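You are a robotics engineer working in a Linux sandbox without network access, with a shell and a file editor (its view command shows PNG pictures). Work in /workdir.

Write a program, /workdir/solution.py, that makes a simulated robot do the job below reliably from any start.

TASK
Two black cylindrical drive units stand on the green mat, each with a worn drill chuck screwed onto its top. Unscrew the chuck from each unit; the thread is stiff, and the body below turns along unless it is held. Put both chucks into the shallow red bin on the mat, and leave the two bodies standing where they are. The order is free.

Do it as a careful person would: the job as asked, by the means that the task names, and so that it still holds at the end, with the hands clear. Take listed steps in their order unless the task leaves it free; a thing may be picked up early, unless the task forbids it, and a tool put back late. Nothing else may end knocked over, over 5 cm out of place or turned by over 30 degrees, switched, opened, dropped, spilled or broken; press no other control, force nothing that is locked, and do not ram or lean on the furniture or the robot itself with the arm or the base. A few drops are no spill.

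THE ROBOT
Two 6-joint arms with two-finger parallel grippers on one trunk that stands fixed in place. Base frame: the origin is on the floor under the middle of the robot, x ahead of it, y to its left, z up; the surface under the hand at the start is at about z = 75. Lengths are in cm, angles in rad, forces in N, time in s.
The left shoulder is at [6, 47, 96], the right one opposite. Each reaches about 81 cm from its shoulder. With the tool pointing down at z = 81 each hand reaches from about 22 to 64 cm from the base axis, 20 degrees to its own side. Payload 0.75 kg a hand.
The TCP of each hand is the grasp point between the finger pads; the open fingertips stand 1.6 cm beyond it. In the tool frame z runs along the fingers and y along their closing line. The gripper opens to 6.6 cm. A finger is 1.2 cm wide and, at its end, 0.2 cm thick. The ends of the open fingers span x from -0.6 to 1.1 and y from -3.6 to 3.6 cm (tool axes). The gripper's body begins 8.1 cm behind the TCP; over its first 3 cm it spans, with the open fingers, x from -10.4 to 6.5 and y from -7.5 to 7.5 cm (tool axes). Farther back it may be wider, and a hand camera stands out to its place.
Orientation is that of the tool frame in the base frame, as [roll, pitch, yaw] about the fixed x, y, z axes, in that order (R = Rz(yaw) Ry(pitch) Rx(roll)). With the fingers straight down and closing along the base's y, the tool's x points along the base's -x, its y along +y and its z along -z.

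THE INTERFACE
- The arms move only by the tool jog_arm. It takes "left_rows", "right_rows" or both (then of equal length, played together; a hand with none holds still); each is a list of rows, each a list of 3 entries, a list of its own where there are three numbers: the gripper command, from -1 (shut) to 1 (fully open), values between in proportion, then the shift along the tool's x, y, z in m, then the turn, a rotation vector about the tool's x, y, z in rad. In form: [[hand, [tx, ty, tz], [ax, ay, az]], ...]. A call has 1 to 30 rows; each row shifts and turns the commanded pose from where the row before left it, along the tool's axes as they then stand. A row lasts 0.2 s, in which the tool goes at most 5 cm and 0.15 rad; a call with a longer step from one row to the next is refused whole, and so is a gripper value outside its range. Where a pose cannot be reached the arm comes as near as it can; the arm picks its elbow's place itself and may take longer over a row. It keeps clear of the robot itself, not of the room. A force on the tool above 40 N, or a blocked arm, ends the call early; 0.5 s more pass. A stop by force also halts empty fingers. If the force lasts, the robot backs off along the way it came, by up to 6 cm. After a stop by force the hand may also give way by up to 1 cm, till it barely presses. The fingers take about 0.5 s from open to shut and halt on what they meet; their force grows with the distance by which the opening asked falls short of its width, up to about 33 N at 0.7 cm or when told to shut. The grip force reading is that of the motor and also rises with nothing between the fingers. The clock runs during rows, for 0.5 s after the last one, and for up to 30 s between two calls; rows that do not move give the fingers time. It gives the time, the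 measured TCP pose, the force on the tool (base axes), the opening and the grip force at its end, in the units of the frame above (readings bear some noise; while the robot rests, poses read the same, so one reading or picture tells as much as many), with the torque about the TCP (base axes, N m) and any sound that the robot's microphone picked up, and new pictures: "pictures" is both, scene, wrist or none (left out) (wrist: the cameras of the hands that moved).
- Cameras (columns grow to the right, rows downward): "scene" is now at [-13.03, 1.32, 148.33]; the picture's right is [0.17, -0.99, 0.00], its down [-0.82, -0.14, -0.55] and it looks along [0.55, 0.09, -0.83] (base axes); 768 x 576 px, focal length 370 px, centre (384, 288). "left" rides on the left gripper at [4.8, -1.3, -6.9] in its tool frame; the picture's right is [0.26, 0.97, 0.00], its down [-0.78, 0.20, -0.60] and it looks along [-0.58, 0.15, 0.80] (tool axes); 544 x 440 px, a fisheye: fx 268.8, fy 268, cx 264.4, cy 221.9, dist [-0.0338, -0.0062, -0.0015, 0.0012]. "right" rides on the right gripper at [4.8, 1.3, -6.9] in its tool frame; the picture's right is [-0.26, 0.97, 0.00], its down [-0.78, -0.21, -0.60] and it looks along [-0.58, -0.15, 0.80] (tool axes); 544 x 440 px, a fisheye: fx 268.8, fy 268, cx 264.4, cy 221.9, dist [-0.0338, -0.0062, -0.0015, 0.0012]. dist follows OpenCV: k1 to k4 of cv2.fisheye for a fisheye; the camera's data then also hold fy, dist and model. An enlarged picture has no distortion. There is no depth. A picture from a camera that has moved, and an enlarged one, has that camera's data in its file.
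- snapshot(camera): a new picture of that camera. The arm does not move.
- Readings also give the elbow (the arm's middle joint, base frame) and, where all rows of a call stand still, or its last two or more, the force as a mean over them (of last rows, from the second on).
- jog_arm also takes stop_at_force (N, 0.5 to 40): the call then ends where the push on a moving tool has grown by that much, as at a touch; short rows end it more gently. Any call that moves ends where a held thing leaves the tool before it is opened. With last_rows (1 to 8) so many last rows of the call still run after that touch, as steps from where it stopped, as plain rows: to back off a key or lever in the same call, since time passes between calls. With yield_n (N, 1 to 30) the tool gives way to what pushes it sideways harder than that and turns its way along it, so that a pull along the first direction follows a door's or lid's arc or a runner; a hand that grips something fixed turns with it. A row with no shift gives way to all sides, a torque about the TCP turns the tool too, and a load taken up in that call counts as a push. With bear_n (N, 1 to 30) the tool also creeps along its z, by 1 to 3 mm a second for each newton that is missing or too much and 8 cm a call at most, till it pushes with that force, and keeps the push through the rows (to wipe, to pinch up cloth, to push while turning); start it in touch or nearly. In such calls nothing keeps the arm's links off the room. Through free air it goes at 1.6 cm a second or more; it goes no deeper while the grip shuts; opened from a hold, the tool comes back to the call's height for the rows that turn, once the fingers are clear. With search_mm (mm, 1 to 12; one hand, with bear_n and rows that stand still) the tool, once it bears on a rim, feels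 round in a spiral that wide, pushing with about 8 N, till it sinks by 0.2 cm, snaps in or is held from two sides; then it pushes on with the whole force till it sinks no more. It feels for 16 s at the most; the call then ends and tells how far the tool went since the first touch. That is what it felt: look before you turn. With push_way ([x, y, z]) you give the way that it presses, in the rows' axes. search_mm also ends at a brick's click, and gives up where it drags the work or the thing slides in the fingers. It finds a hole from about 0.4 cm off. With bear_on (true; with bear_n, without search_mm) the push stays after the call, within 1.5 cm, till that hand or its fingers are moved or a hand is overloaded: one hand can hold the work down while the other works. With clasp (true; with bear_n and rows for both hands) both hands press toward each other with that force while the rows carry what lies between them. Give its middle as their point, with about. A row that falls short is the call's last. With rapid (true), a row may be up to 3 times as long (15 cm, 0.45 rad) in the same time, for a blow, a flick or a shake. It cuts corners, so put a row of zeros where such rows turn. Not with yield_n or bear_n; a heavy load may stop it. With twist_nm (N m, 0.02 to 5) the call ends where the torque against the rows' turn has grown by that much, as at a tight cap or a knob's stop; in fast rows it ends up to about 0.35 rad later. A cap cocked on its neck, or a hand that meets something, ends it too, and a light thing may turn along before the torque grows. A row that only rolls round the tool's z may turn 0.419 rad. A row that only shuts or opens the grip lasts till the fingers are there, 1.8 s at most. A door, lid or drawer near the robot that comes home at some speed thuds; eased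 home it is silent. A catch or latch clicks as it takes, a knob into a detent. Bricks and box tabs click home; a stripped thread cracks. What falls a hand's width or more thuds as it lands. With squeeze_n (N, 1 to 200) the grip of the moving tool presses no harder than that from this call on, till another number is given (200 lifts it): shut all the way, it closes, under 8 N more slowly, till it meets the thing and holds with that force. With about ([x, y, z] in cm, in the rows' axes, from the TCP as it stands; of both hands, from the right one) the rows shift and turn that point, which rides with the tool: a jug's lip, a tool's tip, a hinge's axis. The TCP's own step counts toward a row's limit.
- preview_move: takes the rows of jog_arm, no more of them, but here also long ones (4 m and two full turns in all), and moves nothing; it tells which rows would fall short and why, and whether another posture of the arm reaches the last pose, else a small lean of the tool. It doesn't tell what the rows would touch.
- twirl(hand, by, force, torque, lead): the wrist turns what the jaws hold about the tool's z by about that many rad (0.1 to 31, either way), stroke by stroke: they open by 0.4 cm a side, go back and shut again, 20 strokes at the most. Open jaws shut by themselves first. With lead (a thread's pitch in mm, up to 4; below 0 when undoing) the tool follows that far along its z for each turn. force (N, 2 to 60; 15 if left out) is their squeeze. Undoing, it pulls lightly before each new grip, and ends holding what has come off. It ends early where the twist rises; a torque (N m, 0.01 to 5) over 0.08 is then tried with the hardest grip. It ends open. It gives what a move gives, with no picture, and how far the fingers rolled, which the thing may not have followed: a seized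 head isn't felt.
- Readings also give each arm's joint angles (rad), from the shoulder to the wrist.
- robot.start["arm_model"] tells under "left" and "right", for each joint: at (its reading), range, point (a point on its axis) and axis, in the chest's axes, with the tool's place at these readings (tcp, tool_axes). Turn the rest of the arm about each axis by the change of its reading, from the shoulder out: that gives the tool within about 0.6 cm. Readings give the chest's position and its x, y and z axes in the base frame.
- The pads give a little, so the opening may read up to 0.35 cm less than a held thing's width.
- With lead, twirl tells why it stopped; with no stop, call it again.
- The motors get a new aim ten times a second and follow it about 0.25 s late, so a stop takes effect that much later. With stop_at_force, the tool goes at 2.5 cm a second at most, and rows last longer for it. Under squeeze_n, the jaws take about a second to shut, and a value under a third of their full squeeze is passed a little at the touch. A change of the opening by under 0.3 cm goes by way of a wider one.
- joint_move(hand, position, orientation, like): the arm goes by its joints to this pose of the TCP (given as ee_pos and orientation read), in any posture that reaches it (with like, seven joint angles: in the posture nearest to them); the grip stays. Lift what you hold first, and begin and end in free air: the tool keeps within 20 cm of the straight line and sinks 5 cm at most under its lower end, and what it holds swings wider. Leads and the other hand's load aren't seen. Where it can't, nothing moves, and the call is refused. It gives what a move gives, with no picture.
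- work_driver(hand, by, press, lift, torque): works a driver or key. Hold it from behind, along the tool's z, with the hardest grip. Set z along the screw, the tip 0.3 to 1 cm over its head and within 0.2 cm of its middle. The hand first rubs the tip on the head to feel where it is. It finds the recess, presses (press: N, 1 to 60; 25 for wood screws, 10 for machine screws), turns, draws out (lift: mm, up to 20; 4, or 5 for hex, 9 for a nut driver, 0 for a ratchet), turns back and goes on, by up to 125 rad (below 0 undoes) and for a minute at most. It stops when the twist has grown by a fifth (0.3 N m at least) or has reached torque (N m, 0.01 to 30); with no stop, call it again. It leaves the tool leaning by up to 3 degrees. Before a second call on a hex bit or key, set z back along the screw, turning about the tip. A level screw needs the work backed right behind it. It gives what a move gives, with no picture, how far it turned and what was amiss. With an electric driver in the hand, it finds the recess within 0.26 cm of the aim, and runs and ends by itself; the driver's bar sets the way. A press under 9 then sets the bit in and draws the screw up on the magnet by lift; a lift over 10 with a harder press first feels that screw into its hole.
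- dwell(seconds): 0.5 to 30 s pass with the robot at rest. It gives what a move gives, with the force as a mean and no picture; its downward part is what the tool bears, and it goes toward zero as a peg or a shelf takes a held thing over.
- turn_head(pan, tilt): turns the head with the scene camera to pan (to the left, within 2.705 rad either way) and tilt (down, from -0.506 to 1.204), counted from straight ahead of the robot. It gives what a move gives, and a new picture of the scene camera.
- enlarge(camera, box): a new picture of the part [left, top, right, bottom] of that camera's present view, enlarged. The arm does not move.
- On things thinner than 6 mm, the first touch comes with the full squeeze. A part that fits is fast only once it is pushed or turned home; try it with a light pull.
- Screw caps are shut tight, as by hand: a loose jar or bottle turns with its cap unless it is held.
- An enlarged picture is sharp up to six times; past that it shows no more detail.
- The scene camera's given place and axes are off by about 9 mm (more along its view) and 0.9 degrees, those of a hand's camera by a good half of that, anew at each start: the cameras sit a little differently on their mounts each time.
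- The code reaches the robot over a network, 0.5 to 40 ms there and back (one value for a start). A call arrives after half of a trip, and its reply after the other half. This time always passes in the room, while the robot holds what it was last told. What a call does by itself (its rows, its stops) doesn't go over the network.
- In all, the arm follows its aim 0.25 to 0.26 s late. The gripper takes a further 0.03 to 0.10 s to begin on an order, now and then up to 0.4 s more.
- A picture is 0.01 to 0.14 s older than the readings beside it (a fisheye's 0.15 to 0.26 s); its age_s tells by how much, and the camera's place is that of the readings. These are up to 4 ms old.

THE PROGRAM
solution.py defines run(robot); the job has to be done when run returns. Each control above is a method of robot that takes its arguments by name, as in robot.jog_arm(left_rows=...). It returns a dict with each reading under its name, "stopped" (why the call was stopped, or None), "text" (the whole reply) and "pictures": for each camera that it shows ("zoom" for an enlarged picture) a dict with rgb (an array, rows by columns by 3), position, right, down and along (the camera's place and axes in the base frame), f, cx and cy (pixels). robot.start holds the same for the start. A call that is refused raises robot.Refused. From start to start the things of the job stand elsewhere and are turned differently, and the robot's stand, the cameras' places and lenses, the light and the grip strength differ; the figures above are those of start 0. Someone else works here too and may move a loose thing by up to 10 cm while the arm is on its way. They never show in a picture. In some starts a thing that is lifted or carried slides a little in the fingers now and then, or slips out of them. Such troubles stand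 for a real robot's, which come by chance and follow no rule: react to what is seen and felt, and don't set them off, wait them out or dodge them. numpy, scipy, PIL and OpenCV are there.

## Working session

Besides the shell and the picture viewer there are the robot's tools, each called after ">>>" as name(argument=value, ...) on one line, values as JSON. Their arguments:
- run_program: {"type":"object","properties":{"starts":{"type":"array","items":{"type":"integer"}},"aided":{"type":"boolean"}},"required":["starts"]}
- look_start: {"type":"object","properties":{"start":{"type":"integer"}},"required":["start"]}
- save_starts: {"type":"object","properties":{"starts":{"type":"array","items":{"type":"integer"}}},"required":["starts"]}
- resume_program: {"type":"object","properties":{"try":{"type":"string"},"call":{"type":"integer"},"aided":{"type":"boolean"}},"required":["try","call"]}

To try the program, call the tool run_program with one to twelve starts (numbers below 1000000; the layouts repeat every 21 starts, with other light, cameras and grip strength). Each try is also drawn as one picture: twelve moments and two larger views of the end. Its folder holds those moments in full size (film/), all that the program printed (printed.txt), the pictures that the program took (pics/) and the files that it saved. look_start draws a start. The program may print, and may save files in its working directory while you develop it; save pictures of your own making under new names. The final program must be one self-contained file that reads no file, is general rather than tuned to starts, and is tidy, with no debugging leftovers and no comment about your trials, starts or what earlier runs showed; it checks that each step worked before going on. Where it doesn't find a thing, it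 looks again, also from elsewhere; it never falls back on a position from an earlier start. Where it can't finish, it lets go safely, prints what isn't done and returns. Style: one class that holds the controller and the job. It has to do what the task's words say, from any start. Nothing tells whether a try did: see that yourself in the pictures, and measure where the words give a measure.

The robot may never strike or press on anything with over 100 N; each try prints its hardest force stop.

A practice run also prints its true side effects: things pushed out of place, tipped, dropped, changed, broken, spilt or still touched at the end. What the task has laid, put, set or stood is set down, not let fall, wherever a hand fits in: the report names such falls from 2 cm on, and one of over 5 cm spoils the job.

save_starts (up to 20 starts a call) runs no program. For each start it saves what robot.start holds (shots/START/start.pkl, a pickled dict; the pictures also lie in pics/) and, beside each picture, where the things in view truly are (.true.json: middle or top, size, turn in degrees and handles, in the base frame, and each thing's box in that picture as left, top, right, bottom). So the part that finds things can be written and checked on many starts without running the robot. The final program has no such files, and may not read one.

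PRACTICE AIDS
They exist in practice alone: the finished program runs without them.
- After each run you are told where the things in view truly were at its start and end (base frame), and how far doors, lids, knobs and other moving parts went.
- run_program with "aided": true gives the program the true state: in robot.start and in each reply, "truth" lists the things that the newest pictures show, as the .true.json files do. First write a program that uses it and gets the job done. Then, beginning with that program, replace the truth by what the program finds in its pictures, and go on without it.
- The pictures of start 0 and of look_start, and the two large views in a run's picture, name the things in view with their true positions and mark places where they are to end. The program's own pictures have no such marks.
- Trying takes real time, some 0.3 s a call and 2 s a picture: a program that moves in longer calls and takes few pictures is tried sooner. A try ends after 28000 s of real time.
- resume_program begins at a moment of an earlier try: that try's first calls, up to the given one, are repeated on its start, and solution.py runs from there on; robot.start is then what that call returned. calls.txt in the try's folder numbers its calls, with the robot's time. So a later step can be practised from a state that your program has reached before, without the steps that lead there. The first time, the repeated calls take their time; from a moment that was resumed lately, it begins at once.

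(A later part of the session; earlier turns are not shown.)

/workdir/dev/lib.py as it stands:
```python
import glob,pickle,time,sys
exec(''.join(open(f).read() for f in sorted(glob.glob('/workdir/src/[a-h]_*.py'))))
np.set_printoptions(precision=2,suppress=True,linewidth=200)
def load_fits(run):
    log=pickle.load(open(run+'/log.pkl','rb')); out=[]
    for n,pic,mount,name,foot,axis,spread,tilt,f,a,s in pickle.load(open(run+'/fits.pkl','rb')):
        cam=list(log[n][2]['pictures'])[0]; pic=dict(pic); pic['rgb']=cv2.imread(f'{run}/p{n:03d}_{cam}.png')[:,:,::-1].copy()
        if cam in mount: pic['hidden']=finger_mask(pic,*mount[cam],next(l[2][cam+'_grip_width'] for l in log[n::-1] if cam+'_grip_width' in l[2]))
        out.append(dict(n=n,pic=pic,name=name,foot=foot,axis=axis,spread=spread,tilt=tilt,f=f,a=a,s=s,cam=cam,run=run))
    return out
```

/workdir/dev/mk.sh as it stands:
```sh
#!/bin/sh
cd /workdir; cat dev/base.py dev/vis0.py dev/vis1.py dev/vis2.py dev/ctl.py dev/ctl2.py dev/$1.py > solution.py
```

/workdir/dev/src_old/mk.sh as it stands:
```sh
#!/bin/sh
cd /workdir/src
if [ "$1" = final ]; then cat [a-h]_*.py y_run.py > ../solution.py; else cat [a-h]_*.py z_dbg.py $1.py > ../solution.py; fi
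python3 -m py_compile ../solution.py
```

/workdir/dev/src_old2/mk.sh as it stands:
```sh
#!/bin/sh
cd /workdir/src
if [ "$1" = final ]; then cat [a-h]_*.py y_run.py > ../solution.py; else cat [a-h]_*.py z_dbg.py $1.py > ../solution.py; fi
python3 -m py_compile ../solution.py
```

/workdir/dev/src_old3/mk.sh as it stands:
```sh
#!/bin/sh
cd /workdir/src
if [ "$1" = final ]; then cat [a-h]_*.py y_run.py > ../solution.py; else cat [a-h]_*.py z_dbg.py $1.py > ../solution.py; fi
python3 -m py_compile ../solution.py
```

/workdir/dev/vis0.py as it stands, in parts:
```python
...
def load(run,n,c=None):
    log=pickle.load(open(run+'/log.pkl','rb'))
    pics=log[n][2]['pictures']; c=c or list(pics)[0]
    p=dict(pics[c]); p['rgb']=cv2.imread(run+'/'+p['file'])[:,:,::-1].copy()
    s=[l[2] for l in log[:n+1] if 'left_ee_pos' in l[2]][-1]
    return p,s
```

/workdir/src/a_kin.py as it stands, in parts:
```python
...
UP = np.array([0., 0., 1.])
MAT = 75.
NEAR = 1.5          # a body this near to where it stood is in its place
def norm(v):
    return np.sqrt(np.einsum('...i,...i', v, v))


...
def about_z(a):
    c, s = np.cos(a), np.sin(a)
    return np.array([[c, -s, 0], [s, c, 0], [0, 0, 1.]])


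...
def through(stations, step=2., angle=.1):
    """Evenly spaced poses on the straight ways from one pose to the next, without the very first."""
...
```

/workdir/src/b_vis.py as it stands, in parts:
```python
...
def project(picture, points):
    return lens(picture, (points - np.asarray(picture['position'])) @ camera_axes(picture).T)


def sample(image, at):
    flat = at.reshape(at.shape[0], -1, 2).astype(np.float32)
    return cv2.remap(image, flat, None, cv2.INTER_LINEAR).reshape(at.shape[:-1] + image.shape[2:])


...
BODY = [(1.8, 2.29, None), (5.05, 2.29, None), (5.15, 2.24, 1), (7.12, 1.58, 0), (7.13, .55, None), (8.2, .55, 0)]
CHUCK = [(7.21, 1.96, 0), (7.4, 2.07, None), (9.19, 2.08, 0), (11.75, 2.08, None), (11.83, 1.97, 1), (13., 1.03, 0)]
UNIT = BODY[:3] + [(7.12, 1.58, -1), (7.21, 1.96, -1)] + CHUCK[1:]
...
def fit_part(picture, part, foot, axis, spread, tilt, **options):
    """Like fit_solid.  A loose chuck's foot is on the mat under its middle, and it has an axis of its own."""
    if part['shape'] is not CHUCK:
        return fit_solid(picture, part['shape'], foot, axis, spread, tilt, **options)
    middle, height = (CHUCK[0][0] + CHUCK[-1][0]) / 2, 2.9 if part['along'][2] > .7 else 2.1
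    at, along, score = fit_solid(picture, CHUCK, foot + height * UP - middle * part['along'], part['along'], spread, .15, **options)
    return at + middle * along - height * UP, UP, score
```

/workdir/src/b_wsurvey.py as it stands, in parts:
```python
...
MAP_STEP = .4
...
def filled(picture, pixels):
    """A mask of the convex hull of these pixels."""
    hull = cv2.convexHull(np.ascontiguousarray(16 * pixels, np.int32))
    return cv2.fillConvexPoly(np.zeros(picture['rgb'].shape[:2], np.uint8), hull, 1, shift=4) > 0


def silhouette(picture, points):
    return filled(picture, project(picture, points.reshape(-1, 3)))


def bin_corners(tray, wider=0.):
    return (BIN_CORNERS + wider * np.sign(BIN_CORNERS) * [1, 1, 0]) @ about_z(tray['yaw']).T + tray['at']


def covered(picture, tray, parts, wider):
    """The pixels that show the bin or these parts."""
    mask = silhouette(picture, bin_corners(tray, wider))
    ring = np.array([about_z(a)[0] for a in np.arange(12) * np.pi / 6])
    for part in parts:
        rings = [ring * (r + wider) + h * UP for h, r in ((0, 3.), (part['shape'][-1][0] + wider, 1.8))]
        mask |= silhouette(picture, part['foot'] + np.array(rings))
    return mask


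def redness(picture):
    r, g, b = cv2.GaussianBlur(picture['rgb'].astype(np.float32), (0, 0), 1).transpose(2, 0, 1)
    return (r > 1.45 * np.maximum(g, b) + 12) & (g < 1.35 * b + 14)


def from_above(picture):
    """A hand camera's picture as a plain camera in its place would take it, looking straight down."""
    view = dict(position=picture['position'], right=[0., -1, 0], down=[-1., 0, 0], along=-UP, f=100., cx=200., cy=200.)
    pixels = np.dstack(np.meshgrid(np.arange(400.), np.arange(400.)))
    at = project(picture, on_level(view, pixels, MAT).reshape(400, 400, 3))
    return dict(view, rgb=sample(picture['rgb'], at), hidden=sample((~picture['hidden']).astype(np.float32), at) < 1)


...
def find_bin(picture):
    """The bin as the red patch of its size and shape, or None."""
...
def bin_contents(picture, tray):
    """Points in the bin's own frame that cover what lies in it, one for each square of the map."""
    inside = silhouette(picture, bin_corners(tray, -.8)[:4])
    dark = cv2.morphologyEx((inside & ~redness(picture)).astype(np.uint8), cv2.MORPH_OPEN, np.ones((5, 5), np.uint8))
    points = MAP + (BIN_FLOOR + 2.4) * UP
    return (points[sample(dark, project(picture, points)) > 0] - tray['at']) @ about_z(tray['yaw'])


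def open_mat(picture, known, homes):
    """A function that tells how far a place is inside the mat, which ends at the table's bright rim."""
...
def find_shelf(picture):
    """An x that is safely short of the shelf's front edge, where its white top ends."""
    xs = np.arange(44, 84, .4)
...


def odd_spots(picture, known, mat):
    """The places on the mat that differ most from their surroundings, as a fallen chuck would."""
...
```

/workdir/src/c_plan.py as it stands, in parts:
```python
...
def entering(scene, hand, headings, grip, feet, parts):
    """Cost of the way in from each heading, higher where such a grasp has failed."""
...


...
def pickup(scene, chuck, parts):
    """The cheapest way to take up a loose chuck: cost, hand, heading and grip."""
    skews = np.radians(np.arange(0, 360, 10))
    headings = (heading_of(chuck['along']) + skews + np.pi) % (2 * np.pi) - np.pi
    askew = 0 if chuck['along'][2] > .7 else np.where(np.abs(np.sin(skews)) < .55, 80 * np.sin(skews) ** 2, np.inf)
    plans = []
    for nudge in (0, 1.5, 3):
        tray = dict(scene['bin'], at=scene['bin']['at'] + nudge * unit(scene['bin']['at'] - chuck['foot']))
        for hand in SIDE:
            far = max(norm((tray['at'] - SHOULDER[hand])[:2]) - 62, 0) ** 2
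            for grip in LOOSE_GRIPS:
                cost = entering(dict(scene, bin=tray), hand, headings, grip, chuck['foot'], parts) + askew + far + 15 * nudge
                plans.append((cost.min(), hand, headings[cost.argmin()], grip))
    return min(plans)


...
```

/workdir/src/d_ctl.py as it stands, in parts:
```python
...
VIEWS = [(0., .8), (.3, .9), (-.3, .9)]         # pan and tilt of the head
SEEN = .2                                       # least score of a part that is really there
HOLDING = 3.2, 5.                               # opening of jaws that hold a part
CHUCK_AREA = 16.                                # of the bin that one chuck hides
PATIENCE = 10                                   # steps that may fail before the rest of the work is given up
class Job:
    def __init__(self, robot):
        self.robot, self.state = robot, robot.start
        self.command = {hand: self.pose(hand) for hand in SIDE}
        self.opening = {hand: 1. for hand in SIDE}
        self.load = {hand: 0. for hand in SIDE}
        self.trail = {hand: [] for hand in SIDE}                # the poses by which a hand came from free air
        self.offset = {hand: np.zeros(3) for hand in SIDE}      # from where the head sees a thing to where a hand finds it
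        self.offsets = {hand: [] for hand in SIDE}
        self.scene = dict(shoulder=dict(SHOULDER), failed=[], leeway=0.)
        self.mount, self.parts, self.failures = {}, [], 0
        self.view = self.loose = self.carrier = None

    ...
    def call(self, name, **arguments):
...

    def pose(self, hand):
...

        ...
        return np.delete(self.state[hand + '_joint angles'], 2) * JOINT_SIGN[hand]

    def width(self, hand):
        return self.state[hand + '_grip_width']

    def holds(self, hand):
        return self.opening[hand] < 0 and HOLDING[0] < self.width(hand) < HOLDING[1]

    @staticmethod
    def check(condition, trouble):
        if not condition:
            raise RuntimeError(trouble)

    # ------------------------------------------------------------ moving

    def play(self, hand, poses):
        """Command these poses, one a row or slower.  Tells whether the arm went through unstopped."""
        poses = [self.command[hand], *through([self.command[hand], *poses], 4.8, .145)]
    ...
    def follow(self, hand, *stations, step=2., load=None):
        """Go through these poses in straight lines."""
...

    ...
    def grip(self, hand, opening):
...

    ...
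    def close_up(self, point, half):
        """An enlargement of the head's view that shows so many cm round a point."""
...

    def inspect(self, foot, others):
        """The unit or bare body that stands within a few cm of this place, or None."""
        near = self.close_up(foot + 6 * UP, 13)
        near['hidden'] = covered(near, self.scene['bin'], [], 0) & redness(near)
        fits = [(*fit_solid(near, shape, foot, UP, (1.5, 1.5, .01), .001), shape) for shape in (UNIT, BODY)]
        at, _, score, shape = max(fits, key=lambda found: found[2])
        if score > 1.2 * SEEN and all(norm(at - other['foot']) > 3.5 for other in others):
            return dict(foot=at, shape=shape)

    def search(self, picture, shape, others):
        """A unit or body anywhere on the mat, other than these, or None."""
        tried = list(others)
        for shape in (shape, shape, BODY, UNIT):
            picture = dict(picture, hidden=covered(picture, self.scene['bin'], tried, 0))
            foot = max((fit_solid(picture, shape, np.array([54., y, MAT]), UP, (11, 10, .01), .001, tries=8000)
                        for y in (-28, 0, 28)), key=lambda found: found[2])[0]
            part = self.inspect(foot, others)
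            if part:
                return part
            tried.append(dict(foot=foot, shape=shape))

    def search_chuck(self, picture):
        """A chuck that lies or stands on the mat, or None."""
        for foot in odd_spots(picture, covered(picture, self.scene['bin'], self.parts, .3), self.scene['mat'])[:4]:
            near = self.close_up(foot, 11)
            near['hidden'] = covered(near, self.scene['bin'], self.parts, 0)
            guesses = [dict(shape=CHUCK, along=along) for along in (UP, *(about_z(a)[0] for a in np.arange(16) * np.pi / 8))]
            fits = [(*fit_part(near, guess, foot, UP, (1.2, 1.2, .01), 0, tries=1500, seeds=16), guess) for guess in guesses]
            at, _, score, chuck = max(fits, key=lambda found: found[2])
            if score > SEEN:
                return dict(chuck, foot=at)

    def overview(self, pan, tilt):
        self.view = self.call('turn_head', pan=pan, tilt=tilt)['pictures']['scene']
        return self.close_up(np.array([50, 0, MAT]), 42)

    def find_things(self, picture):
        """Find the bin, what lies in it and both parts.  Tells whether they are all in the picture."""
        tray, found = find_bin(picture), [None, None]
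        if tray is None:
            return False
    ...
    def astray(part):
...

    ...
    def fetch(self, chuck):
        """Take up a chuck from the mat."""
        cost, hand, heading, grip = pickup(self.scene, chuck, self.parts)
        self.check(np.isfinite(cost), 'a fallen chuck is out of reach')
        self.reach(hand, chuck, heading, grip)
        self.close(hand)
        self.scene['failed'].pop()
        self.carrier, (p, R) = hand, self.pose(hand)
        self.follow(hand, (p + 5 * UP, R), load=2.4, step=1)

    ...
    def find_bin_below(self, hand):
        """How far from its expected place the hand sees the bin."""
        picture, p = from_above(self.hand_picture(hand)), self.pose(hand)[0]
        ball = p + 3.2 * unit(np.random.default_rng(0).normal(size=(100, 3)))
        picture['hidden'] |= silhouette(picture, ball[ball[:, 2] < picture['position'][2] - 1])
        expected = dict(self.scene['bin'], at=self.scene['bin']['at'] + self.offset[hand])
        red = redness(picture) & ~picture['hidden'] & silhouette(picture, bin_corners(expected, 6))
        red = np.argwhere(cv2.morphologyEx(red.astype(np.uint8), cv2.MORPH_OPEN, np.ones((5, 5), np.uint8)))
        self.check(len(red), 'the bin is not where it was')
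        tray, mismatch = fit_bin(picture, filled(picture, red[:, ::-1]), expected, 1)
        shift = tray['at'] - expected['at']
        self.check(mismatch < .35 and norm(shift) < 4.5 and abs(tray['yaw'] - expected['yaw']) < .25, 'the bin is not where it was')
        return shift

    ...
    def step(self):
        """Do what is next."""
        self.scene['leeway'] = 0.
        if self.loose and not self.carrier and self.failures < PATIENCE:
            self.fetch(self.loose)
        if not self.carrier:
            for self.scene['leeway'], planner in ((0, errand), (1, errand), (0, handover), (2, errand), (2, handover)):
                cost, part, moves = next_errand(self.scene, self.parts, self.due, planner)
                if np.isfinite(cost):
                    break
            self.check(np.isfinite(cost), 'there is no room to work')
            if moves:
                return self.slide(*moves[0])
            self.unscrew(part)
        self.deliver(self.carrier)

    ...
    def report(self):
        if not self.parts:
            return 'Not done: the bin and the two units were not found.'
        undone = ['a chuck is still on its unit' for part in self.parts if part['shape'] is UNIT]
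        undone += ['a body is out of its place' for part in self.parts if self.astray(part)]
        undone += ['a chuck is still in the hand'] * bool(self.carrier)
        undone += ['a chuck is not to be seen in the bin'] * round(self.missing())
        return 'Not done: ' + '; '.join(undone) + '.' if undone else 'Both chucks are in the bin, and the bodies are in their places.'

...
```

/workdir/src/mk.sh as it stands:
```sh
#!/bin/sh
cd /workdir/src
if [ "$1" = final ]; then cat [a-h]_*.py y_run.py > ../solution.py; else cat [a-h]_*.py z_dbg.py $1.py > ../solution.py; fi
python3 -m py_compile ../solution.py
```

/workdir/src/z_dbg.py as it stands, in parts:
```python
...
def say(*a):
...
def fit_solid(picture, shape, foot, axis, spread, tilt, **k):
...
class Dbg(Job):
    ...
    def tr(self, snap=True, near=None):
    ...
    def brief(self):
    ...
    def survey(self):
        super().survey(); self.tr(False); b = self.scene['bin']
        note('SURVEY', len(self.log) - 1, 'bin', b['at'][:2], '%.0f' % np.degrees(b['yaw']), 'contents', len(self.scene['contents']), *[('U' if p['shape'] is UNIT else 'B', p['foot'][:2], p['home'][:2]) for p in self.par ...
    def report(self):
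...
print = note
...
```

```bash
cd /workdir; rm -rf dev/src_old4; cp -r src dev/src_old4; python3 - <<'E'
import re
def sub(f,a,b):
    s=open(f).read(); assert s.count(a)==1,(f,a,s.count(a)); open(f,'w').write(s.replace(a,b))
W='src/b_wsurvey.py'; D='src/d_ctl.py'
sub(W,'''def covered(picture, tray, parts, wider):
    """The pixels that show the bin or these parts."""
    mask = silhouette(picture, bin_corners(tray, wider))
    ring = np.array([about_z(a)[0] for a in np.arange(12) * np.pi / 6])
    for part in parts:
        rings = [ring * (r + wider) + h * UP for h, r in ((0, 3.), (part['shape'][-1][0] + wider, 1.8))]
        mask |= silhouette(picture, part['foot'] + np.array(rings))
    return mask
''','''def behind(picture, parts, wider=0.):
    """The pixels that show these parts."""
    mask = np.zeros(picture['rgb'].shape[:2], bool)
    ring = np.array([about_z(a)[0] for a in np.arange(12) * np.pi / 6])
    for part in parts:
        rings = [ring * (r + wider) + h * UP for h, r in ((0, 3.), (part['shape'][-1][0] + wider, 1.8))]
        mask |= silhouette(picture, part['foot'] + np.array(rings))
    return mask


def covered(picture, tray, parts, wider=0.):
    """The pixels that show the bin or these parts."""
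    return silhouette(picture, bin_corners(tray, wider)) | behind(picture, parts, wider)
''')
sub(W,'''def from_above(picture):''','''def main_patches(mask):
    """Columns and rows of a mask's pixels, without its specks and small patches."""
    _, label, stats, _ = cv2.connectedComponentsWithStats(cv2.morphologyEx(mask.astype(np.uint8), cv2.MORPH_OPEN, np.ones((5, 5))))
    return np.argwhere((stats[:, 4] > .1 * stats[1:, 4].sum())[label] & (label > 0))[:, ::-1]


def from_above(picture):''')
sub(D,'''        red = redness(picture) & ~picture['hidden'] & silhouette(picture, bin_corners(expected, 6))
        red = np.argwhere(cv2.morphologyEx(red.astype(np.uint8), cv2.MORPH_OPEN, np.ones((5, 5), np.uint8)))
''','''        red = main_patches(redness(picture) & ~picture['hidden'] & silhouette(picture, bin_corners(expected, 6)))
''')
sub(D,"filled(picture, red[:, ::-1])","filled(picture, red)")
s=open(D).read()
a=s.index("    def inspect(self"); b=s.index("    @staticmethod\n    def astray")
s=s[:a]+'''    def inspect(self, foot, others):
        """The unit or bare body that stands within a few cm of this place, or None."""
        near = self.close_up(foot + 6 * UP, 13)
        in_front = [other for other in others if other['foot'][0] < foot[0]]
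        near['hidden'] = covered(near, self.scene['bin'], []) & redness(near) | behind(near, in_front)
        for shape in (UNIT, BODY):
            at, _, score = fit_solid(near, shape, foot, UP, (1, 1, .01), .001)
            if score > SEEN and all(norm(at - other['foot']) > 3.5 for other in others):
                return dict(foot=at, shape=shape)

    def search(self, picture, part, others):
        """A part anywhere on the mat, or None.  One that the others hide is taken to be where it was left."""
        tried = list(others)
        for shape in (part['shape'], part['shape'], BODY, UNIT):
            picture = dict(picture, hidden=covered(picture, self.scene['bin'], tried))
            foot = max((fit_solid(picture, shape, np.array([54., y, MAT]), UP, (11, 10, .01), .001, tries=8000)
                        for y in (-28, 0, 28)), key=lambda found: found[2])[0]
            found = self.inspect(foot, others)
            if found:
                return found
            tried.append(dict(foot=foot, shape=shape))
        if 'foot' in part and sample(behind(picture, others).astype(np.uint8), project(picture, part['foot'][None] + 5 * UP)):
            return dict(foot=part['foot'], shape=part['shape'])

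    def search_chuck(self, picture):
        """A chuck that lies or stands on the mat where a hand can take it, or None."""
        for foot in odd_spots(picture, covered(picture, self.scene['bin'], self.parts, .3), self.scene['mat'])[:4]:
            near = self.close_up(foot, 11)
            near['hidden'] = covered(near, self.scene['bin'], self.parts)
            guesses = [dict(shape=CHUCK, along=along) for along in (UP, *(about_z(a)[0] for a in np.arange(16) * np.pi / 8))]
            fits = [(*fit_part(near, guess, foot, UP, (1.2, 1.2, .01), 0, tries=1500, seeds=16), guess) for guess in guesses]
            at, _, score, chuck = max(fits, key=lambda found: found[2])
            if score > 1.25 * SEEN and np.isfinite(pickup(self.scene, dict(chuck, foot=at), self.parts)[0]):
                return dict(chuck, foot=at)

    def overview(self, pan, tilt):
        self.view = self.call('turn_head', pan=pan, tilt=tilt)['pictures']['scene']
        return self.close_up(np.array([50, 0, MAT]), 42)

    def find_things(self, picture):
        """Find the bin, what lies in it and both parts.  Tells whether they are all in the picture."""
        tray, found = find_bin(picture), [None, None]
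        if tray is None:
            return False
        self.scene['bin'] = tray
        for i in np.argsort([part['foot'][0] for part in self.parts]):
            found[i] = self.inspect(self.parts[i]['foot'], list(filter(None, found)))
        for i, part in enumerate(self.parts or [dict(shape=UNIT)] * 2):
            found[i] = found[i] or self.search(picture, part, list(filter(None, found)))
        if not all(found):
            return False
        if not self.parts:
            self.parts = [dict(part, home=part['foot'], touched=False) for part in found]
            self.scene['shelf'] = find_shelf(self.view)
            self.scene['mat'] = open_mat(picture, covered(picture, tray, found, 2), np.array([part['foot'] for part in found]))
        for part, now in zip(self.parts, found):
            if not part['touched'] and not self.astray(part) and norm(now['foot'] - part['foot']) > NEAR:
                part['home'] = now['foot']          # someone else has put it there
            part.update(now, touched=False)
        contents = bin_contents(picture, tray)
        added = (len(contents) - len(self.scene.get('contents', contents))) * MAP_STEP ** 2
        self.binned += added > CHUCK_AREA and self.missing() > 0
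        self.scene['contents'] = contents
        return True

    def survey(self):
        """Find everything, from as many views as it takes."""
        self.check(any(self.find_things(self.overview(*view)) for view in VIEWS), 'the bin and the two units are not all to be seen')
        self.loose = None
        for view in VIEWS:
            if self.missing() > 0 and not self.loose:
                self.loose = self.search_chuck(self.overview(*view))

    def missing(self):
        """How many of the chucks that are off are neither in the hand nor were seen to arrive in the bin."""
        return sum(part['shape'] is BODY for part in self.parts) - bool(self.carrier) - self.binned

'''+s[b:]
open(D,'w').write(s)
sub(D,"CHUCK_AREA = 16.                                # of the bin that one chuck hides","CHUCK_AREA = 5.5                                # least area of the bin that one more chuck hides")
sub(D,"self.mount, self.parts, self.failures = {}, [], 0","self.mount, self.parts, self.binned, self.failures = {}, [], 0, 0")
sub(D,"* round(self.missing())","* self.missing()")
sub(D,'''        cost, hand, heading, grip = pickup(self.scene, chuck, self.parts)
        self.check(np.isfinite(cost), 'a fallen chuck is out of reach')
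''','''        _, hand, heading, grip = pickup(self.scene, chuck, self.parts)
''')
sub('src/z_dbg.py',"'contents', len(self.scene['contents']),","'contents', len(self.scene['contents']), self.binned,")
E
src/mk.sh x3; cat > dev/t_bin6.py <<'E'
exec(open('/workdir/dev/lib.py').read())
for run,n in (('runs/022_start13',224),('runs/022_start13',232),('runs/022_start13',240)):
    F=[f for f in pickle.load(open(run+'/fits.pkl','rb')) if f[0]==n]; pic=dict(F[0][1]); pic['rgb']=cv2.imread(f'{run}/p{n:03d}_zoom.png')[:,:,::-1].copy()
    G=[f for f in pickle.load(open(run+'/fits.pkl','rb')) if f[0]==n+1]
    pic['hidden']=behind(pic,[dict(foot=G[0][8],shape=UNIT)])
    print([ (lambda r:(r[0],round(r[2],2)))(fit_solid(pic,sh,F[0][4],UP,(1,1,.01),.001)) for sh in (UNIT,BODY)], sample(pic['hidden'].astype(np.uint8), project(pic, F[0][4][None] + 5 * UP)))
E
python3 dev/t_bin6.py
```

```text
[(array([62.08, -5.34, 75.01]), np.float64(0.02)), (array([61.14, -5.34, 75.01]), np.float64(0.47))] [1]
[(array([63.3 , -5.74, 75.01]), np.float64(0.01)), (array([61.82, -6.  , 75.01]), np.float64(0.52))] [1]
[(array([62.48, -5.99, 75.01]), np.float64(-0.01)), (array([61.52, -4.75, 75.01]), np.float64(0.49))] [1]
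```

```bash
cd /workdir; python3 - <<'E'
def sub(f,a,b):
    s=open(f).read(); assert s.count(a)==1,(f,a,s.count(a)); open(f,'w').write(s.replace(a,b))
sub('src/c_plan.py',"""                cost = entering(dict(scene, bin=tray), hand, headings, grip, chuck['foot'], parts) + askew + far + 15 * nudge
""","""                cost = entering(dict(scene, bin=tray, leeway=nudge / 3), hand, headings, grip, chuck['foot'], parts)
                cost += askew + far + 15 * nudge
""")
sub('src/d_ctl.py',"""        self.scene['leeway'] = 0.
""","")
E
src/mk.sh x3; sed -n '136,141p' runs/020_start2/calls.txt
```

```text
136 262.3 s turn_head
137 262.4 s enlarge
138 262.8 s enlarge
139 265.1 s enlarge
140 271.5 s joint_move
141 272.5 s dwell
```

>>> resume_program(try="020_start2", call=139, aided=true)

```text
start 2: the program ran to its end; ended at 777 s after 256 calls; force stops 0; side effects: none; picture: runs/023_start2/film.png
truly, at the start (base frame, cm): drive unit middle [54.6, 14.6, 78.6], turned -55.0 degrees; keyless chuck middle [54.6, 14.6, 85.5], turned -55.0 degrees; parts bin middle [40.9, 13.3, 77.2], turned -95.0 degrees; drive unit middle [55.9, -5.5, 78.6], turned -91.0 degrees; keyless chuck middle [55.9, -5.5, 85.5], turned -91.0 degrees
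truly, at the end (base frame, cm): drive unit middle [55.6, 15.2, 78.6], turned -54.0 degrees; keyless chuck middle [42.2, 9.3, 77.4], turned 91.0 degrees; parts bin middle [40.9, 13.3, 77.2], turned -95.0 degrees; drive unit middle [51.7, -7.6, 78.6], turned -98.0 degrees; keyless chuck middle [40.6, 18.7, 77.4], turned 133.0 degrees
Both chucks are in the bin, and the bodies are in their places.
end 257 t774 cpu92
```

```bash
cd /workdir; grep -v glide runs/023_start2/log.txt | cut -c1-170 | head -60
```

```text
   fit 5 U foot [52.25 -6.71 75.  ] moved [-0.06 -0.04 -0.  ] tilt [ 0.  -0.1] score 0.44
   fit 6 U foot [55.37 15.76 75.  ] moved [-0.06 -0.04 -0.  ] tilt [ 0. -0.] score 0.38
   truth 6 d [54.6, 14.6, 78.6] -55/0 k [54.6, 14.6, 85.5] -55/0 p [40.9, 13.3, 77.2] -95/0 d [51.6, -7.7, 78.6] -97/0 k [51.6, -7.7, 85.6] -9/0
SURVEY 6 bin [41.59 14.51] 85 contents 0 0 ('U', array([52.25, -6.71]), array([52.25, -6.71])) ('U', array([55.37, 15.76]), array([55.37, 15.76]))
UNSCREW 6
REACH 6 right heading 100 pitch 24
   fit 9 U foot [52.12 -7.26 75.24] moved [-0.07 -0.43  0.24] tilt [0.5 0.9] score 0.50
   fit 9 U foot [ 49.   -29.74  75.24] moved [0. 0. 0.] tilt [0.5 0.9] score 0.00
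   fit 11 U foot [51.8  -7.63 75.09] moved [-0.16 -0.46 -0.15] tilt [1.7 0.2] score 0.30
   fit 13 U foot [51.63 -7.39 75.02] moved [-0.14  0.12 -0.07] tilt [ 2.  -0.7] score 0.30
  offset [-0.62 -0.68  0.02] [-0.62 -0.68  0.02]
  closed right 4.33
REACH 18 left heading -75 pitch 18
   fit 21 U foot [53.82 -8.6  76.25] moved [ 1.11 -1.79  1.23] tilt [-3.5  0.7] score 0.38
   fit 21 U foot [ 50.44 -30.03  74.18] moved [-0.33  1.05 -2.07] tilt [-4.   0.7] score -0.24
   fit 23 U foot [54.78 -6.68 75.22] moved [ 0.98  1.6  -1.03] tilt [-3.4 -1.8] score 0.41
   fit 25 U foot [54.46 -6.53 75.14] moved [-0.32  0.07 -0.08] tilt [-3.4 -2.4] score 0.29
  offset [2.2  0.19 0.14] [2.2  0.19 0.14]
   fit 30 U foot [54.14 -7.06 75.23] moved [-0.21 -0.32  0.1 ] tilt [-2.5 -0.7] score 0.37
   fit 32 U foot [52.84 -7.23 74.66] moved [-1.18 -0.34 -0.57] tilt [-1.6 -2.1] score 0.31
   fit 34 U foot [54.19 -7.09 75.27] moved [ 0.07 -0.08  0.04] tilt [-2.8 -0.6] score 0.39
  closed left 3.81
   truth 37 d [54.6, 14.6, 78.6] -55/0 k [54.6, 14.6, 85.5] -55/0 p [40.9, 13.3, 77.2] -95/0 d [51.7, -7.6, 78.6] -98/0 k [51.7, -7.7, 85.7] 37/2
  PULL True 1.52 2.00 2.69
DELIVER 40
   binfit [-2.35 -1.97  0.26] -2.1 mismatch 0.02
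   truth 51 d [54.6, 14.6, 78.6] -55/0 k [54.6, 14.6, 85.5] -55/0 p [40.9, 13.3, 77.2] -95/0 d [51.6, -7.6, 78.6] -98/0 k [40.6, 18.7, 77.4] 133/90
   fit 63 U foot [52.   -6.57 75.  ] moved [-0.25  0.15  0.  ] tilt [-0. -0.] score 0.05
   fit 63 B foot [52.23 -6.61 75.  ] moved [-0.02  0.1  -0.  ] tilt [ 0. -0.] score 0.48
   fit 64 U foot [55.36 15.76 75.  ] moved [-0. -0. -0.] tilt [ 0. -0.] score 0.39
   truth 64 d [54.6, 14.6, 78.6] -55/0 k [54.6, 14.6, 85.5] -55/0 p [40.9, 13.3, 77.2] -95/0 d [51.7, -7.6, 78.6] -98/0 k [40.6, 18.7, 77.4] 133/90
SURVEY 64 bin [41.51 14.47] 85 contents 105 1 ('B', array([52.23, -6.61]), array([52.25, -6.71])) ('U', array([55.36, 15.76]), array([55.37, 15.76]))
SLIDE 64 [55.36 15.76] [40. -6.]
REACH 64 left heading -80 pitch 25
   fit 67 U foot [53.92 13.74 75.21] moved [-3.66 -2.18  0.08] tilt [-0.2  0.2] score 0.53
   fit 67 U foot [57.28 36.11 75.36] moved [ 0.23 -0.01  0.15] tilt [-0.1  0.2] score -0.00
   fit 69 U foot [55.79 13.8  76.22] moved [1.56 0.23 1.  ] tilt [-2.5  1.6] score 0.53
   fit 71 U foot [55.81 13.91 75.95] moved [-0.04  0.21 -0.27] tilt [-3.   2.4] score 0.49
  offset [ 0.44 -1.85  0.95] [ 0.44 -1.85  0.95]
  closed left 3.76
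   truth 83 d [39.5, -7.2, 78.6] -56/1 k [39.4, -7.2, 85.5] -56/1 p [40.9, 13.3, 77.2] -95/0 d [51.7, -7.6, 78.6] -98/0 k [40.6, 18.7, 77.4] 133/90
   fit 91 U foot [40.07 -6.21 75.  ] moved [-0.28 -0.34 -0.  ] tilt [-0.  -0.1] score 0.38
   fit 92 U foot [48.54 -6.2  75.  ] moved [-3.69  0.41 -0.  ] tilt [-0. -0.] score 0.05
   fit 92 B foot [52.24 -6.61 75.  ] moved [ 0. -0. -0.] tilt [ 0. -0.] score 0.48
   truth 92 d [39.5, -7.1, 78.6] -56/0 k [39.5, -7.1, 85.5] -56/0 p [40.9, 13.3, 77.2] -95/0 d [51.7, -7.6, 78.6] -98/0 k [40.6, 18.7, 77.4] 133/90
SURVEY 92 bin [41.55 14.46] 85 contents 106 1 ('B', array([52.24, -6.61]), array([52.25, -6.71])) ('U', array([40.07, -6.21]), array([55.37, 15.76]))
UNSCREW 92
REACH 92 right heading 100 pitch 24
   fit 95 U foot [40.16 -6.57 74.92] moved [ 0.76  0.39 -0.09] tilt [0.4 0.5] score 0.53
   fit 95 U foot [25.83 -8.15 74.85] moved [-2.16 -2.03 -0.07] tilt [0.4 0.2] score 0.00
   fit 97 U foot [39.62 -6.94 74.75] moved [-0.37 -0.41 -0.18] tilt [1.7 0.2] score 0.39
   fit 99 U foot [39.59 -7.17 74.67] moved [-0.09 -0.19 -0.07] tilt [1.2 0.6] score 0.28
  offset [-0.48 -0.96 -0.32] [-0.48 -0.96 -0.32]
  closed right 4.28
REACH 101 left heading -80 pitch 18
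   fit 104 U foot [41.9  -8.5  75.95] moved [ 1.01 -0.25 -0.01] tilt [-2.9  1.4] score 0.46
   fit 104 U foot [29.15 -7.04 75.47] moved [-0.56  1.11 -0.49] tilt [-2.6  1.9] score 0.05
   fit 106 U foot [42.81 -6.52 74.76] moved [ 0.78  1.64 -1.2 ] tilt [-3.9 -1.1] score 0.39
   fit 108 U foot [42.52 -6.58 74.76] moved [-0.35 -0.05 -0.  ] tilt [-4.3 -1.1] score 0.34
  offset [ 2.44 -0.37 -0.23] [ 2.44 -0.37 -0.23]
```

```bash
cd /workdir; cat > src/x4.py <<'E'
class Dbg(Dbg):
    drops = 0; armed = False
    def deliver(self, hand):
        off = sum(p['shape'] is BODY for p in self.parts)
        self.armed = self.drops < off
        super().deliver(hand)
    def goto(self, hand, *stations, **k):
        if self.armed and self.carrier == hand:
            self.armed = False; self.drops += 1
            poses = through([self.pose(hand), *stations], 2)
            rng = np.random.default_rng(int(self.state['clock'] * 10))
            n = int(rng.uniform(.15, .7) * len(poses))
            self.follow(hand, *poses[:n + 1]); self.grip(hand, 1.); self.call('dwell', seconds=2); self.grip(hand, -1.); self.tr()
            say('DROPPED', len(self.log) - 1, self.pose(hand)[0], self.brief())
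        return super().goto(hand, *stations, **k)
def experiment(x):
    x.run(); say('end', len(x.log), 't%.0f' % x.state['clock'], 'cpu%.0f' % time.process_time())
E
src/mk.sh x4
```

```text
(no output)
```

>>> run_program(starts=[21,26,29,34,35,38], aided=true)

```text
start 21: the program ran to its end; ended at 1086 s after 545 calls; force stops 0; side effects: none; picture: runs/024_start21/film.png
truly, at the start (base frame, cm): drive unit middle [59.9, 4.7, 78.6], turned -162.0 degrees; keyless chuck middle [59.9, 4.7, 85.5], turned -162.0 degrees; parts bin middle [39.7, 8.3, 77.3], turned -131.0 degrees; drive unit middle [59.8, -4.4, 78.6], turned -159.0 degrees; keyless chuck middle [59.8, -4.4, 85.5], turned -159.0 degrees
truly, at the end (base frame, cm): drive unit middle [60.4, 4.8, 78.6], turned -157.0 degrees; keyless chuck middle [34.8, 6.0, 78.5], turned 174.0 degrees; parts bin middle [38.9, 9.3, 77.3], turned -130.0 degrees; drive unit middle [60.1, -3.7, 78.6], turned -155.0 degrees; keyless chuck middle [41.6, 11.7, 77.4], turned -111.0 degrees
DROPPED 147 [47.44 -2.12 89.58] d[59.9, 4.7, 78.6] -162/0 k[59.9, 4.7, 85.5] -162/0 p[38.9, 9.3, 77.3] -130/0 d[47.6, -6.0, 78.6] -159/0 k[52.6, 3.8, 77.1] -169/90
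TROUBLE 148 the chuck has slipped out of the hand
TROUBLE 169 the part is out of the left hand's reach
TROUBLE 192 there is no way into the bin
TROUBLE 193 a pose is out of reach
TROUBLE 273 the part is out of the right hand's reach
DROPPED 441 [46.03  2.8  89.56] d[55.5, 0.1, 78.6] -157/0 k[50.6, 3.3, 78.1] -136/0 p[38.9, 9.3, 77.3] -130/0 d[40.4, -13.7, 78.6] -158/0 k[41.6, 11.7, 77.4] -111/90
TROUBLE 442 the chuck has slipped out of the hand
Both chucks are in the bin, and the bodies are in their places.
end 546 t1084 cpu234

start 26: the program ran to its end; ended at 861 s after 412 calls; force stops 0; side effects: drive/cap was dropped, not set down; keyless chuck was let fall 8 cm into its place; picture: runs/024_start26/film.png
truly, at the start (base frame, cm): drive unit middle [50.8, 1.0, 78.6], turned 44.0 degrees; keyless chuck middle [50.8, 1.0, 85.5], turned 44.0 degrees; parts bin middle [40.1, -23.6, 77.3], turned -53.0 degrees; drive unit middle [69.4, -23.4, 78.6], turned -26.0 degrees; keyless chuck middle [69.4, -23.4, 85.5], turned -26.0 degrees
truly, at the end (base frame, cm): drive unit middle [50.2, 1.1, 78.6], turned 46.0 degrees; keyless chuck middle [34.4, -21.5, 77.5], turned -166.0 degrees; parts bin middle [39.9, -23.4, 77.3], turned -52.0 degrees; drive unit middle [69.4, -23.5, 78.6], turned -26.0 degrees; keyless chuck middle [37.7, -15.7, 77.4], turned 120.0 degrees
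DROPPED 134 [ 41.94 -11.24  90.32] d[50.1, 1.1, 78.6] 46/0 k[59.0, -12.7, 77.1] 158/90 p[40.1, -23.6, 77.3] -53/0 d[69.4, -23.4, 78.6] -26/0 k[69.4, -23.4, 85.5] -26/0
TROUBLE 135 the chuck has slipped out of the hand
DROPPED 366 [ 41.32 -13.13  89.95] d[50.2, 1.1, 78.6] 46/0 k[34.4, -21.5, 77.5] -166/90 p[39.9, -23.4, 77.3] -52/0 d[39.6, -1.8, 78.6] -27/0 k[37.7, -15.7, 77.4] 120/90
TROUBLE 367 the chuck has slipped out of the hand
Both chucks are in the bin, and the bodies are in their places.
end 413 t857 cpu199

start 29: the program ran to its end; ended at 1611 s after 545 calls; force stops 0; side effects: drive/cap was dropped, not set down; keyless chuck was let fall 12 cm into its place; picture: runs/024_start29/film.png
truly, at the start (base frame, cm): drive unit middle [65.9, 19.5, 78.6], turned 93.0 degrees; keyless chuck middle [65.9, 19.5, 85.5], turned 93.0 degrees; parts bin middle [37.1, 11.7, 77.3], turned 107.0 degrees; drive unit middle [53.7, 12.0, 78.6], turned -74.0 degrees; keyless chuck middle [53.7, 12.0, 85.5], turned -74.0 degrees
truly, at the end (base frame, cm): drive unit middle [66.4, 19.4, 78.6], turned 98.0 degrees; keyless chuck middle [61.5, 5.8, 77.1], turned 19.0 degrees; parts bin middle [36.5, 11.7, 77.3], turned 107.0 degrees; drive unit middle [54.1, 11.4, 78.6], turned -74.0 degrees; keyless chuck middle [33.3, 13.5, 77.5], turned -165.0 degrees
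DROPPED 156 [43.35  4.09 89.82] d[65.9, 19.5, 78.6] 93/0 k[65.9, 19.5, 85.5] 93/0 p[36.5, 11.7, 77.3] 107/0 d[54.2, 1.9, 78.6] -74/1 k[33.3, 13.5, 77.5] -165/90
TROUBLE 157 the chuck has slipped out of the hand
TROUBLE 177 the left hand has lost sight of its part
DROPPED 374 [45.3   1.55 90.15] d[55.7, -1.2, 78.6] 97/0 k[45.9, -3.6, 77.1] -165/90 p[36.5, 11.7, 77.3] 107/0 d[39.6, -9.5, 78.6] -74/0 k[33.3, 13.5, 77.5] -165/90
TROUBLE 375 the chuck has slipped out of the hand
Not done: a chuck is not to be seen in the bin.
end 546 t1573 cpu846

start 34: the program ran to its end; ended at 1400 s after 612 calls; force stops 0; side effects: drive/cap was dropped, not set down; keyless chuck was let fall 11 cm into its place; picture: runs/024_start34/film.png
truly, at the start (base frame, cm): drive unit middle [56.6, -5.5, 78.6], turned -114.0 degrees; keyless chuck middle [56.6, -5.5, 85.5], turned -114.0 degrees; parts bin middle [37.9, -15.0, 77.3], turned -64.0 degrees; drive unit middle [58.7, -27.7, 78.6], turned 80.0 degrees; keyless chuck middle [58.7, -27.7, 85.5], turned 80.0 degrees
truly, at the end (base frame, cm): drive unit middle [56.9, -4.9, 78.6], turned -112.0 degrees; keyless chuck middle [40.6, -19.2, 78.5], turned -34.0 degrees; parts bin middle [37.8, -15.1, 77.3], turned -63.0 degrees; drive unit middle [58.5, -27.3, 78.6], turned 80.0 degrees; keyless chuck middle [43.7, -4.4, 77.0], turned -133.0 degrees
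DROPPED 242 [45.81 -5.82 89.14] d[56.8, -4.9, 78.6] -111/0 k[47.8, -8.0, 78.1] 6/0 p[37.9, -15.0, 77.3] -64/0 d[58.7, -27.7, 78.6] 80/0 k[58.7, -27.7, 85.5] 80/0
TROUBLE 243 the chuck has slipped out of the hand
DROPPED 441 [39.41 -1.86 89.61] d[56.9, -4.9, 78.6] -112/0 k[40.7, -19.1, 78.5] -35/0 p[37.9, -15.0, 77.3] -64/0 d[46.1, 3.5, 78.6] 80/0 k[44.3, -0.9, 77.1] -100/90
TROUBLE 442 the chuck has slipped out of the hand
TROUBLE 463 the right hand does not find its part
TROUBLE 476 the right hand does not find its part
TROUBLE 489 the right hand does not find its part
TROUBLE 502 the right hand does not find its part
TROUBLE 515 the right hand does not find its part
TROUBLE 528 the right hand does not find its part
TROUBLE 541 the right hand does not find its part
TROUBLE 554 the right hand does not find its part
Not done: a chuck is not to be seen in the bin.
end 613 t1354 cpu514

start 35: the program ran to its end; ended at 1182 s after 621 calls; force stops 0; side effects: drive/cap was dropped, not set down; keyless chuck was let fall 12 cm into its place; picture: runs/024_start35/film.png
truly, at the start (base frame, cm): drive unit middle [59.1, 8.9, 78.6], turned 154.0 degrees; keyless chuck middle [59.1, 8.9, 85.5], turned 154.0 degrees; parts bin middle [38.1, -0.9, 77.3], turned -87.0 degrees; drive unit middle [61.5, -19.9, 78.6], turned -151.0 degrees; keyless chuck middle [61.5, -19.9, 85.5], turned -151.0 degrees
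truly, at the end (base frame, cm): drive unit middle [59.6, 8.7, 78.6], turned 163.0 degrees; keyless chuck middle [36.1, 2.4, 78.5], turned -60.0 degrees; parts bin middle [38.1, -0.9, 77.3], turned -87.0 degrees; drive unit middle [62.3, -19.8, 78.6], turned -154.0 degrees; keyless chuck middle [35.7, -2.2, 77.5], turned -140.0 degrees
DROPPED 221 [45.01  2.23 90.27] d[55.1, -0.7, 78.6] 160/0 k[45.0, 0.1, 82.6] -85/0 p[38.1, -0.9, 77.3] -87/0 d[61.5, -19.9, 78.6] -151/0 k[61.5, -19.9, 85.5] -151/0
TROUBLE 222 the chuck has slipped out of the hand
TROUBLE 344 the left hand does not find its part
DROPPED 554 [43.26 -2.43 91.03] d[59.2, 21.9, 78.6] 162/0 k[36.1, 2.4, 78.5] -60/0 p[38.1, -0.9, 77.3] -87/0 d[55.3, 1.6, 78.6] -154/0 k[35.7, -2.2, 77.5] -140/90
TROUBLE 555 the chuck has slipped out of the hand
Both chucks are in the bin, and the bodies are in their places.
end 622 t1180 cpu187

start 38: the program ran to its end; ended at 884 s after 444 calls; force stops 0; side effects: drive/cap was dropped, not set down; keyless chuck was let fall 12 cm into its place; picture: runs/024_start38/film.png
truly, at the start (base frame, cm): drive unit middle [61.0, 27.8, 78.6], turned 25.0 degrees; keyless chuck middle [61.0, 27.8, 85.5], turned 25.0 degrees; parts bin middle [38.2, 24.6, 77.3], turned 122.0 degrees; drive unit middle [56.9, 0.9, 78.6], turned 4.0 degrees; keyless chuck middle [56.9, 0.9, 85.5], turned 4.0 degrees
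truly, at the end (base frame, cm): drive unit middle [61.2, 27.1, 78.6], turned 27.0 degrees; keyless chuck middle [41.1, 24.6, 78.4], turned 161.0 degrees; parts bin middle [43.5, 29.4, 77.2], turned 111.0 degrees; drive unit middle [56.9, 0.7, 78.6], turned 4.0 degrees; keyless chuck middle [46.7, 25.3, 78.4], turned 101.0 degrees
TROUBLE 15 a pose is out of reach
DROPPED 165 [44.3  11.41 89.78] d[61.0, 27.8, 78.6] 25/0 k[61.0, 27.8, 85.5] 25/0 p[38.2, 24.6, 77.3] 122/0 d[56.9, 0.7, 78.6] 4/0 k[46.2, 14.6, 78.1] 75/0
TROUBLE 166 the chuck has slipped out of the hand
TROUBLE 197 the bin is not where it was
REFUSED 266 it found no way there; nothing moved
DROPPED 399 [41.64 18.66 90.5 ] d[46.7, 4.4, 78.6] 27/0 k[41.1, 24.6, 78.4] 161/0 p[43.5, 29.4, 77.2] 111/0 d[56.9, 0.7, 78.6] 4/0 k[46.7, 25.3, 78.4] 101/0
TROUBLE 400 the chuck has slipped out of the hand
Both chucks are in the bin, and the bodies are in their places.
end 444 t881 cpu165
```

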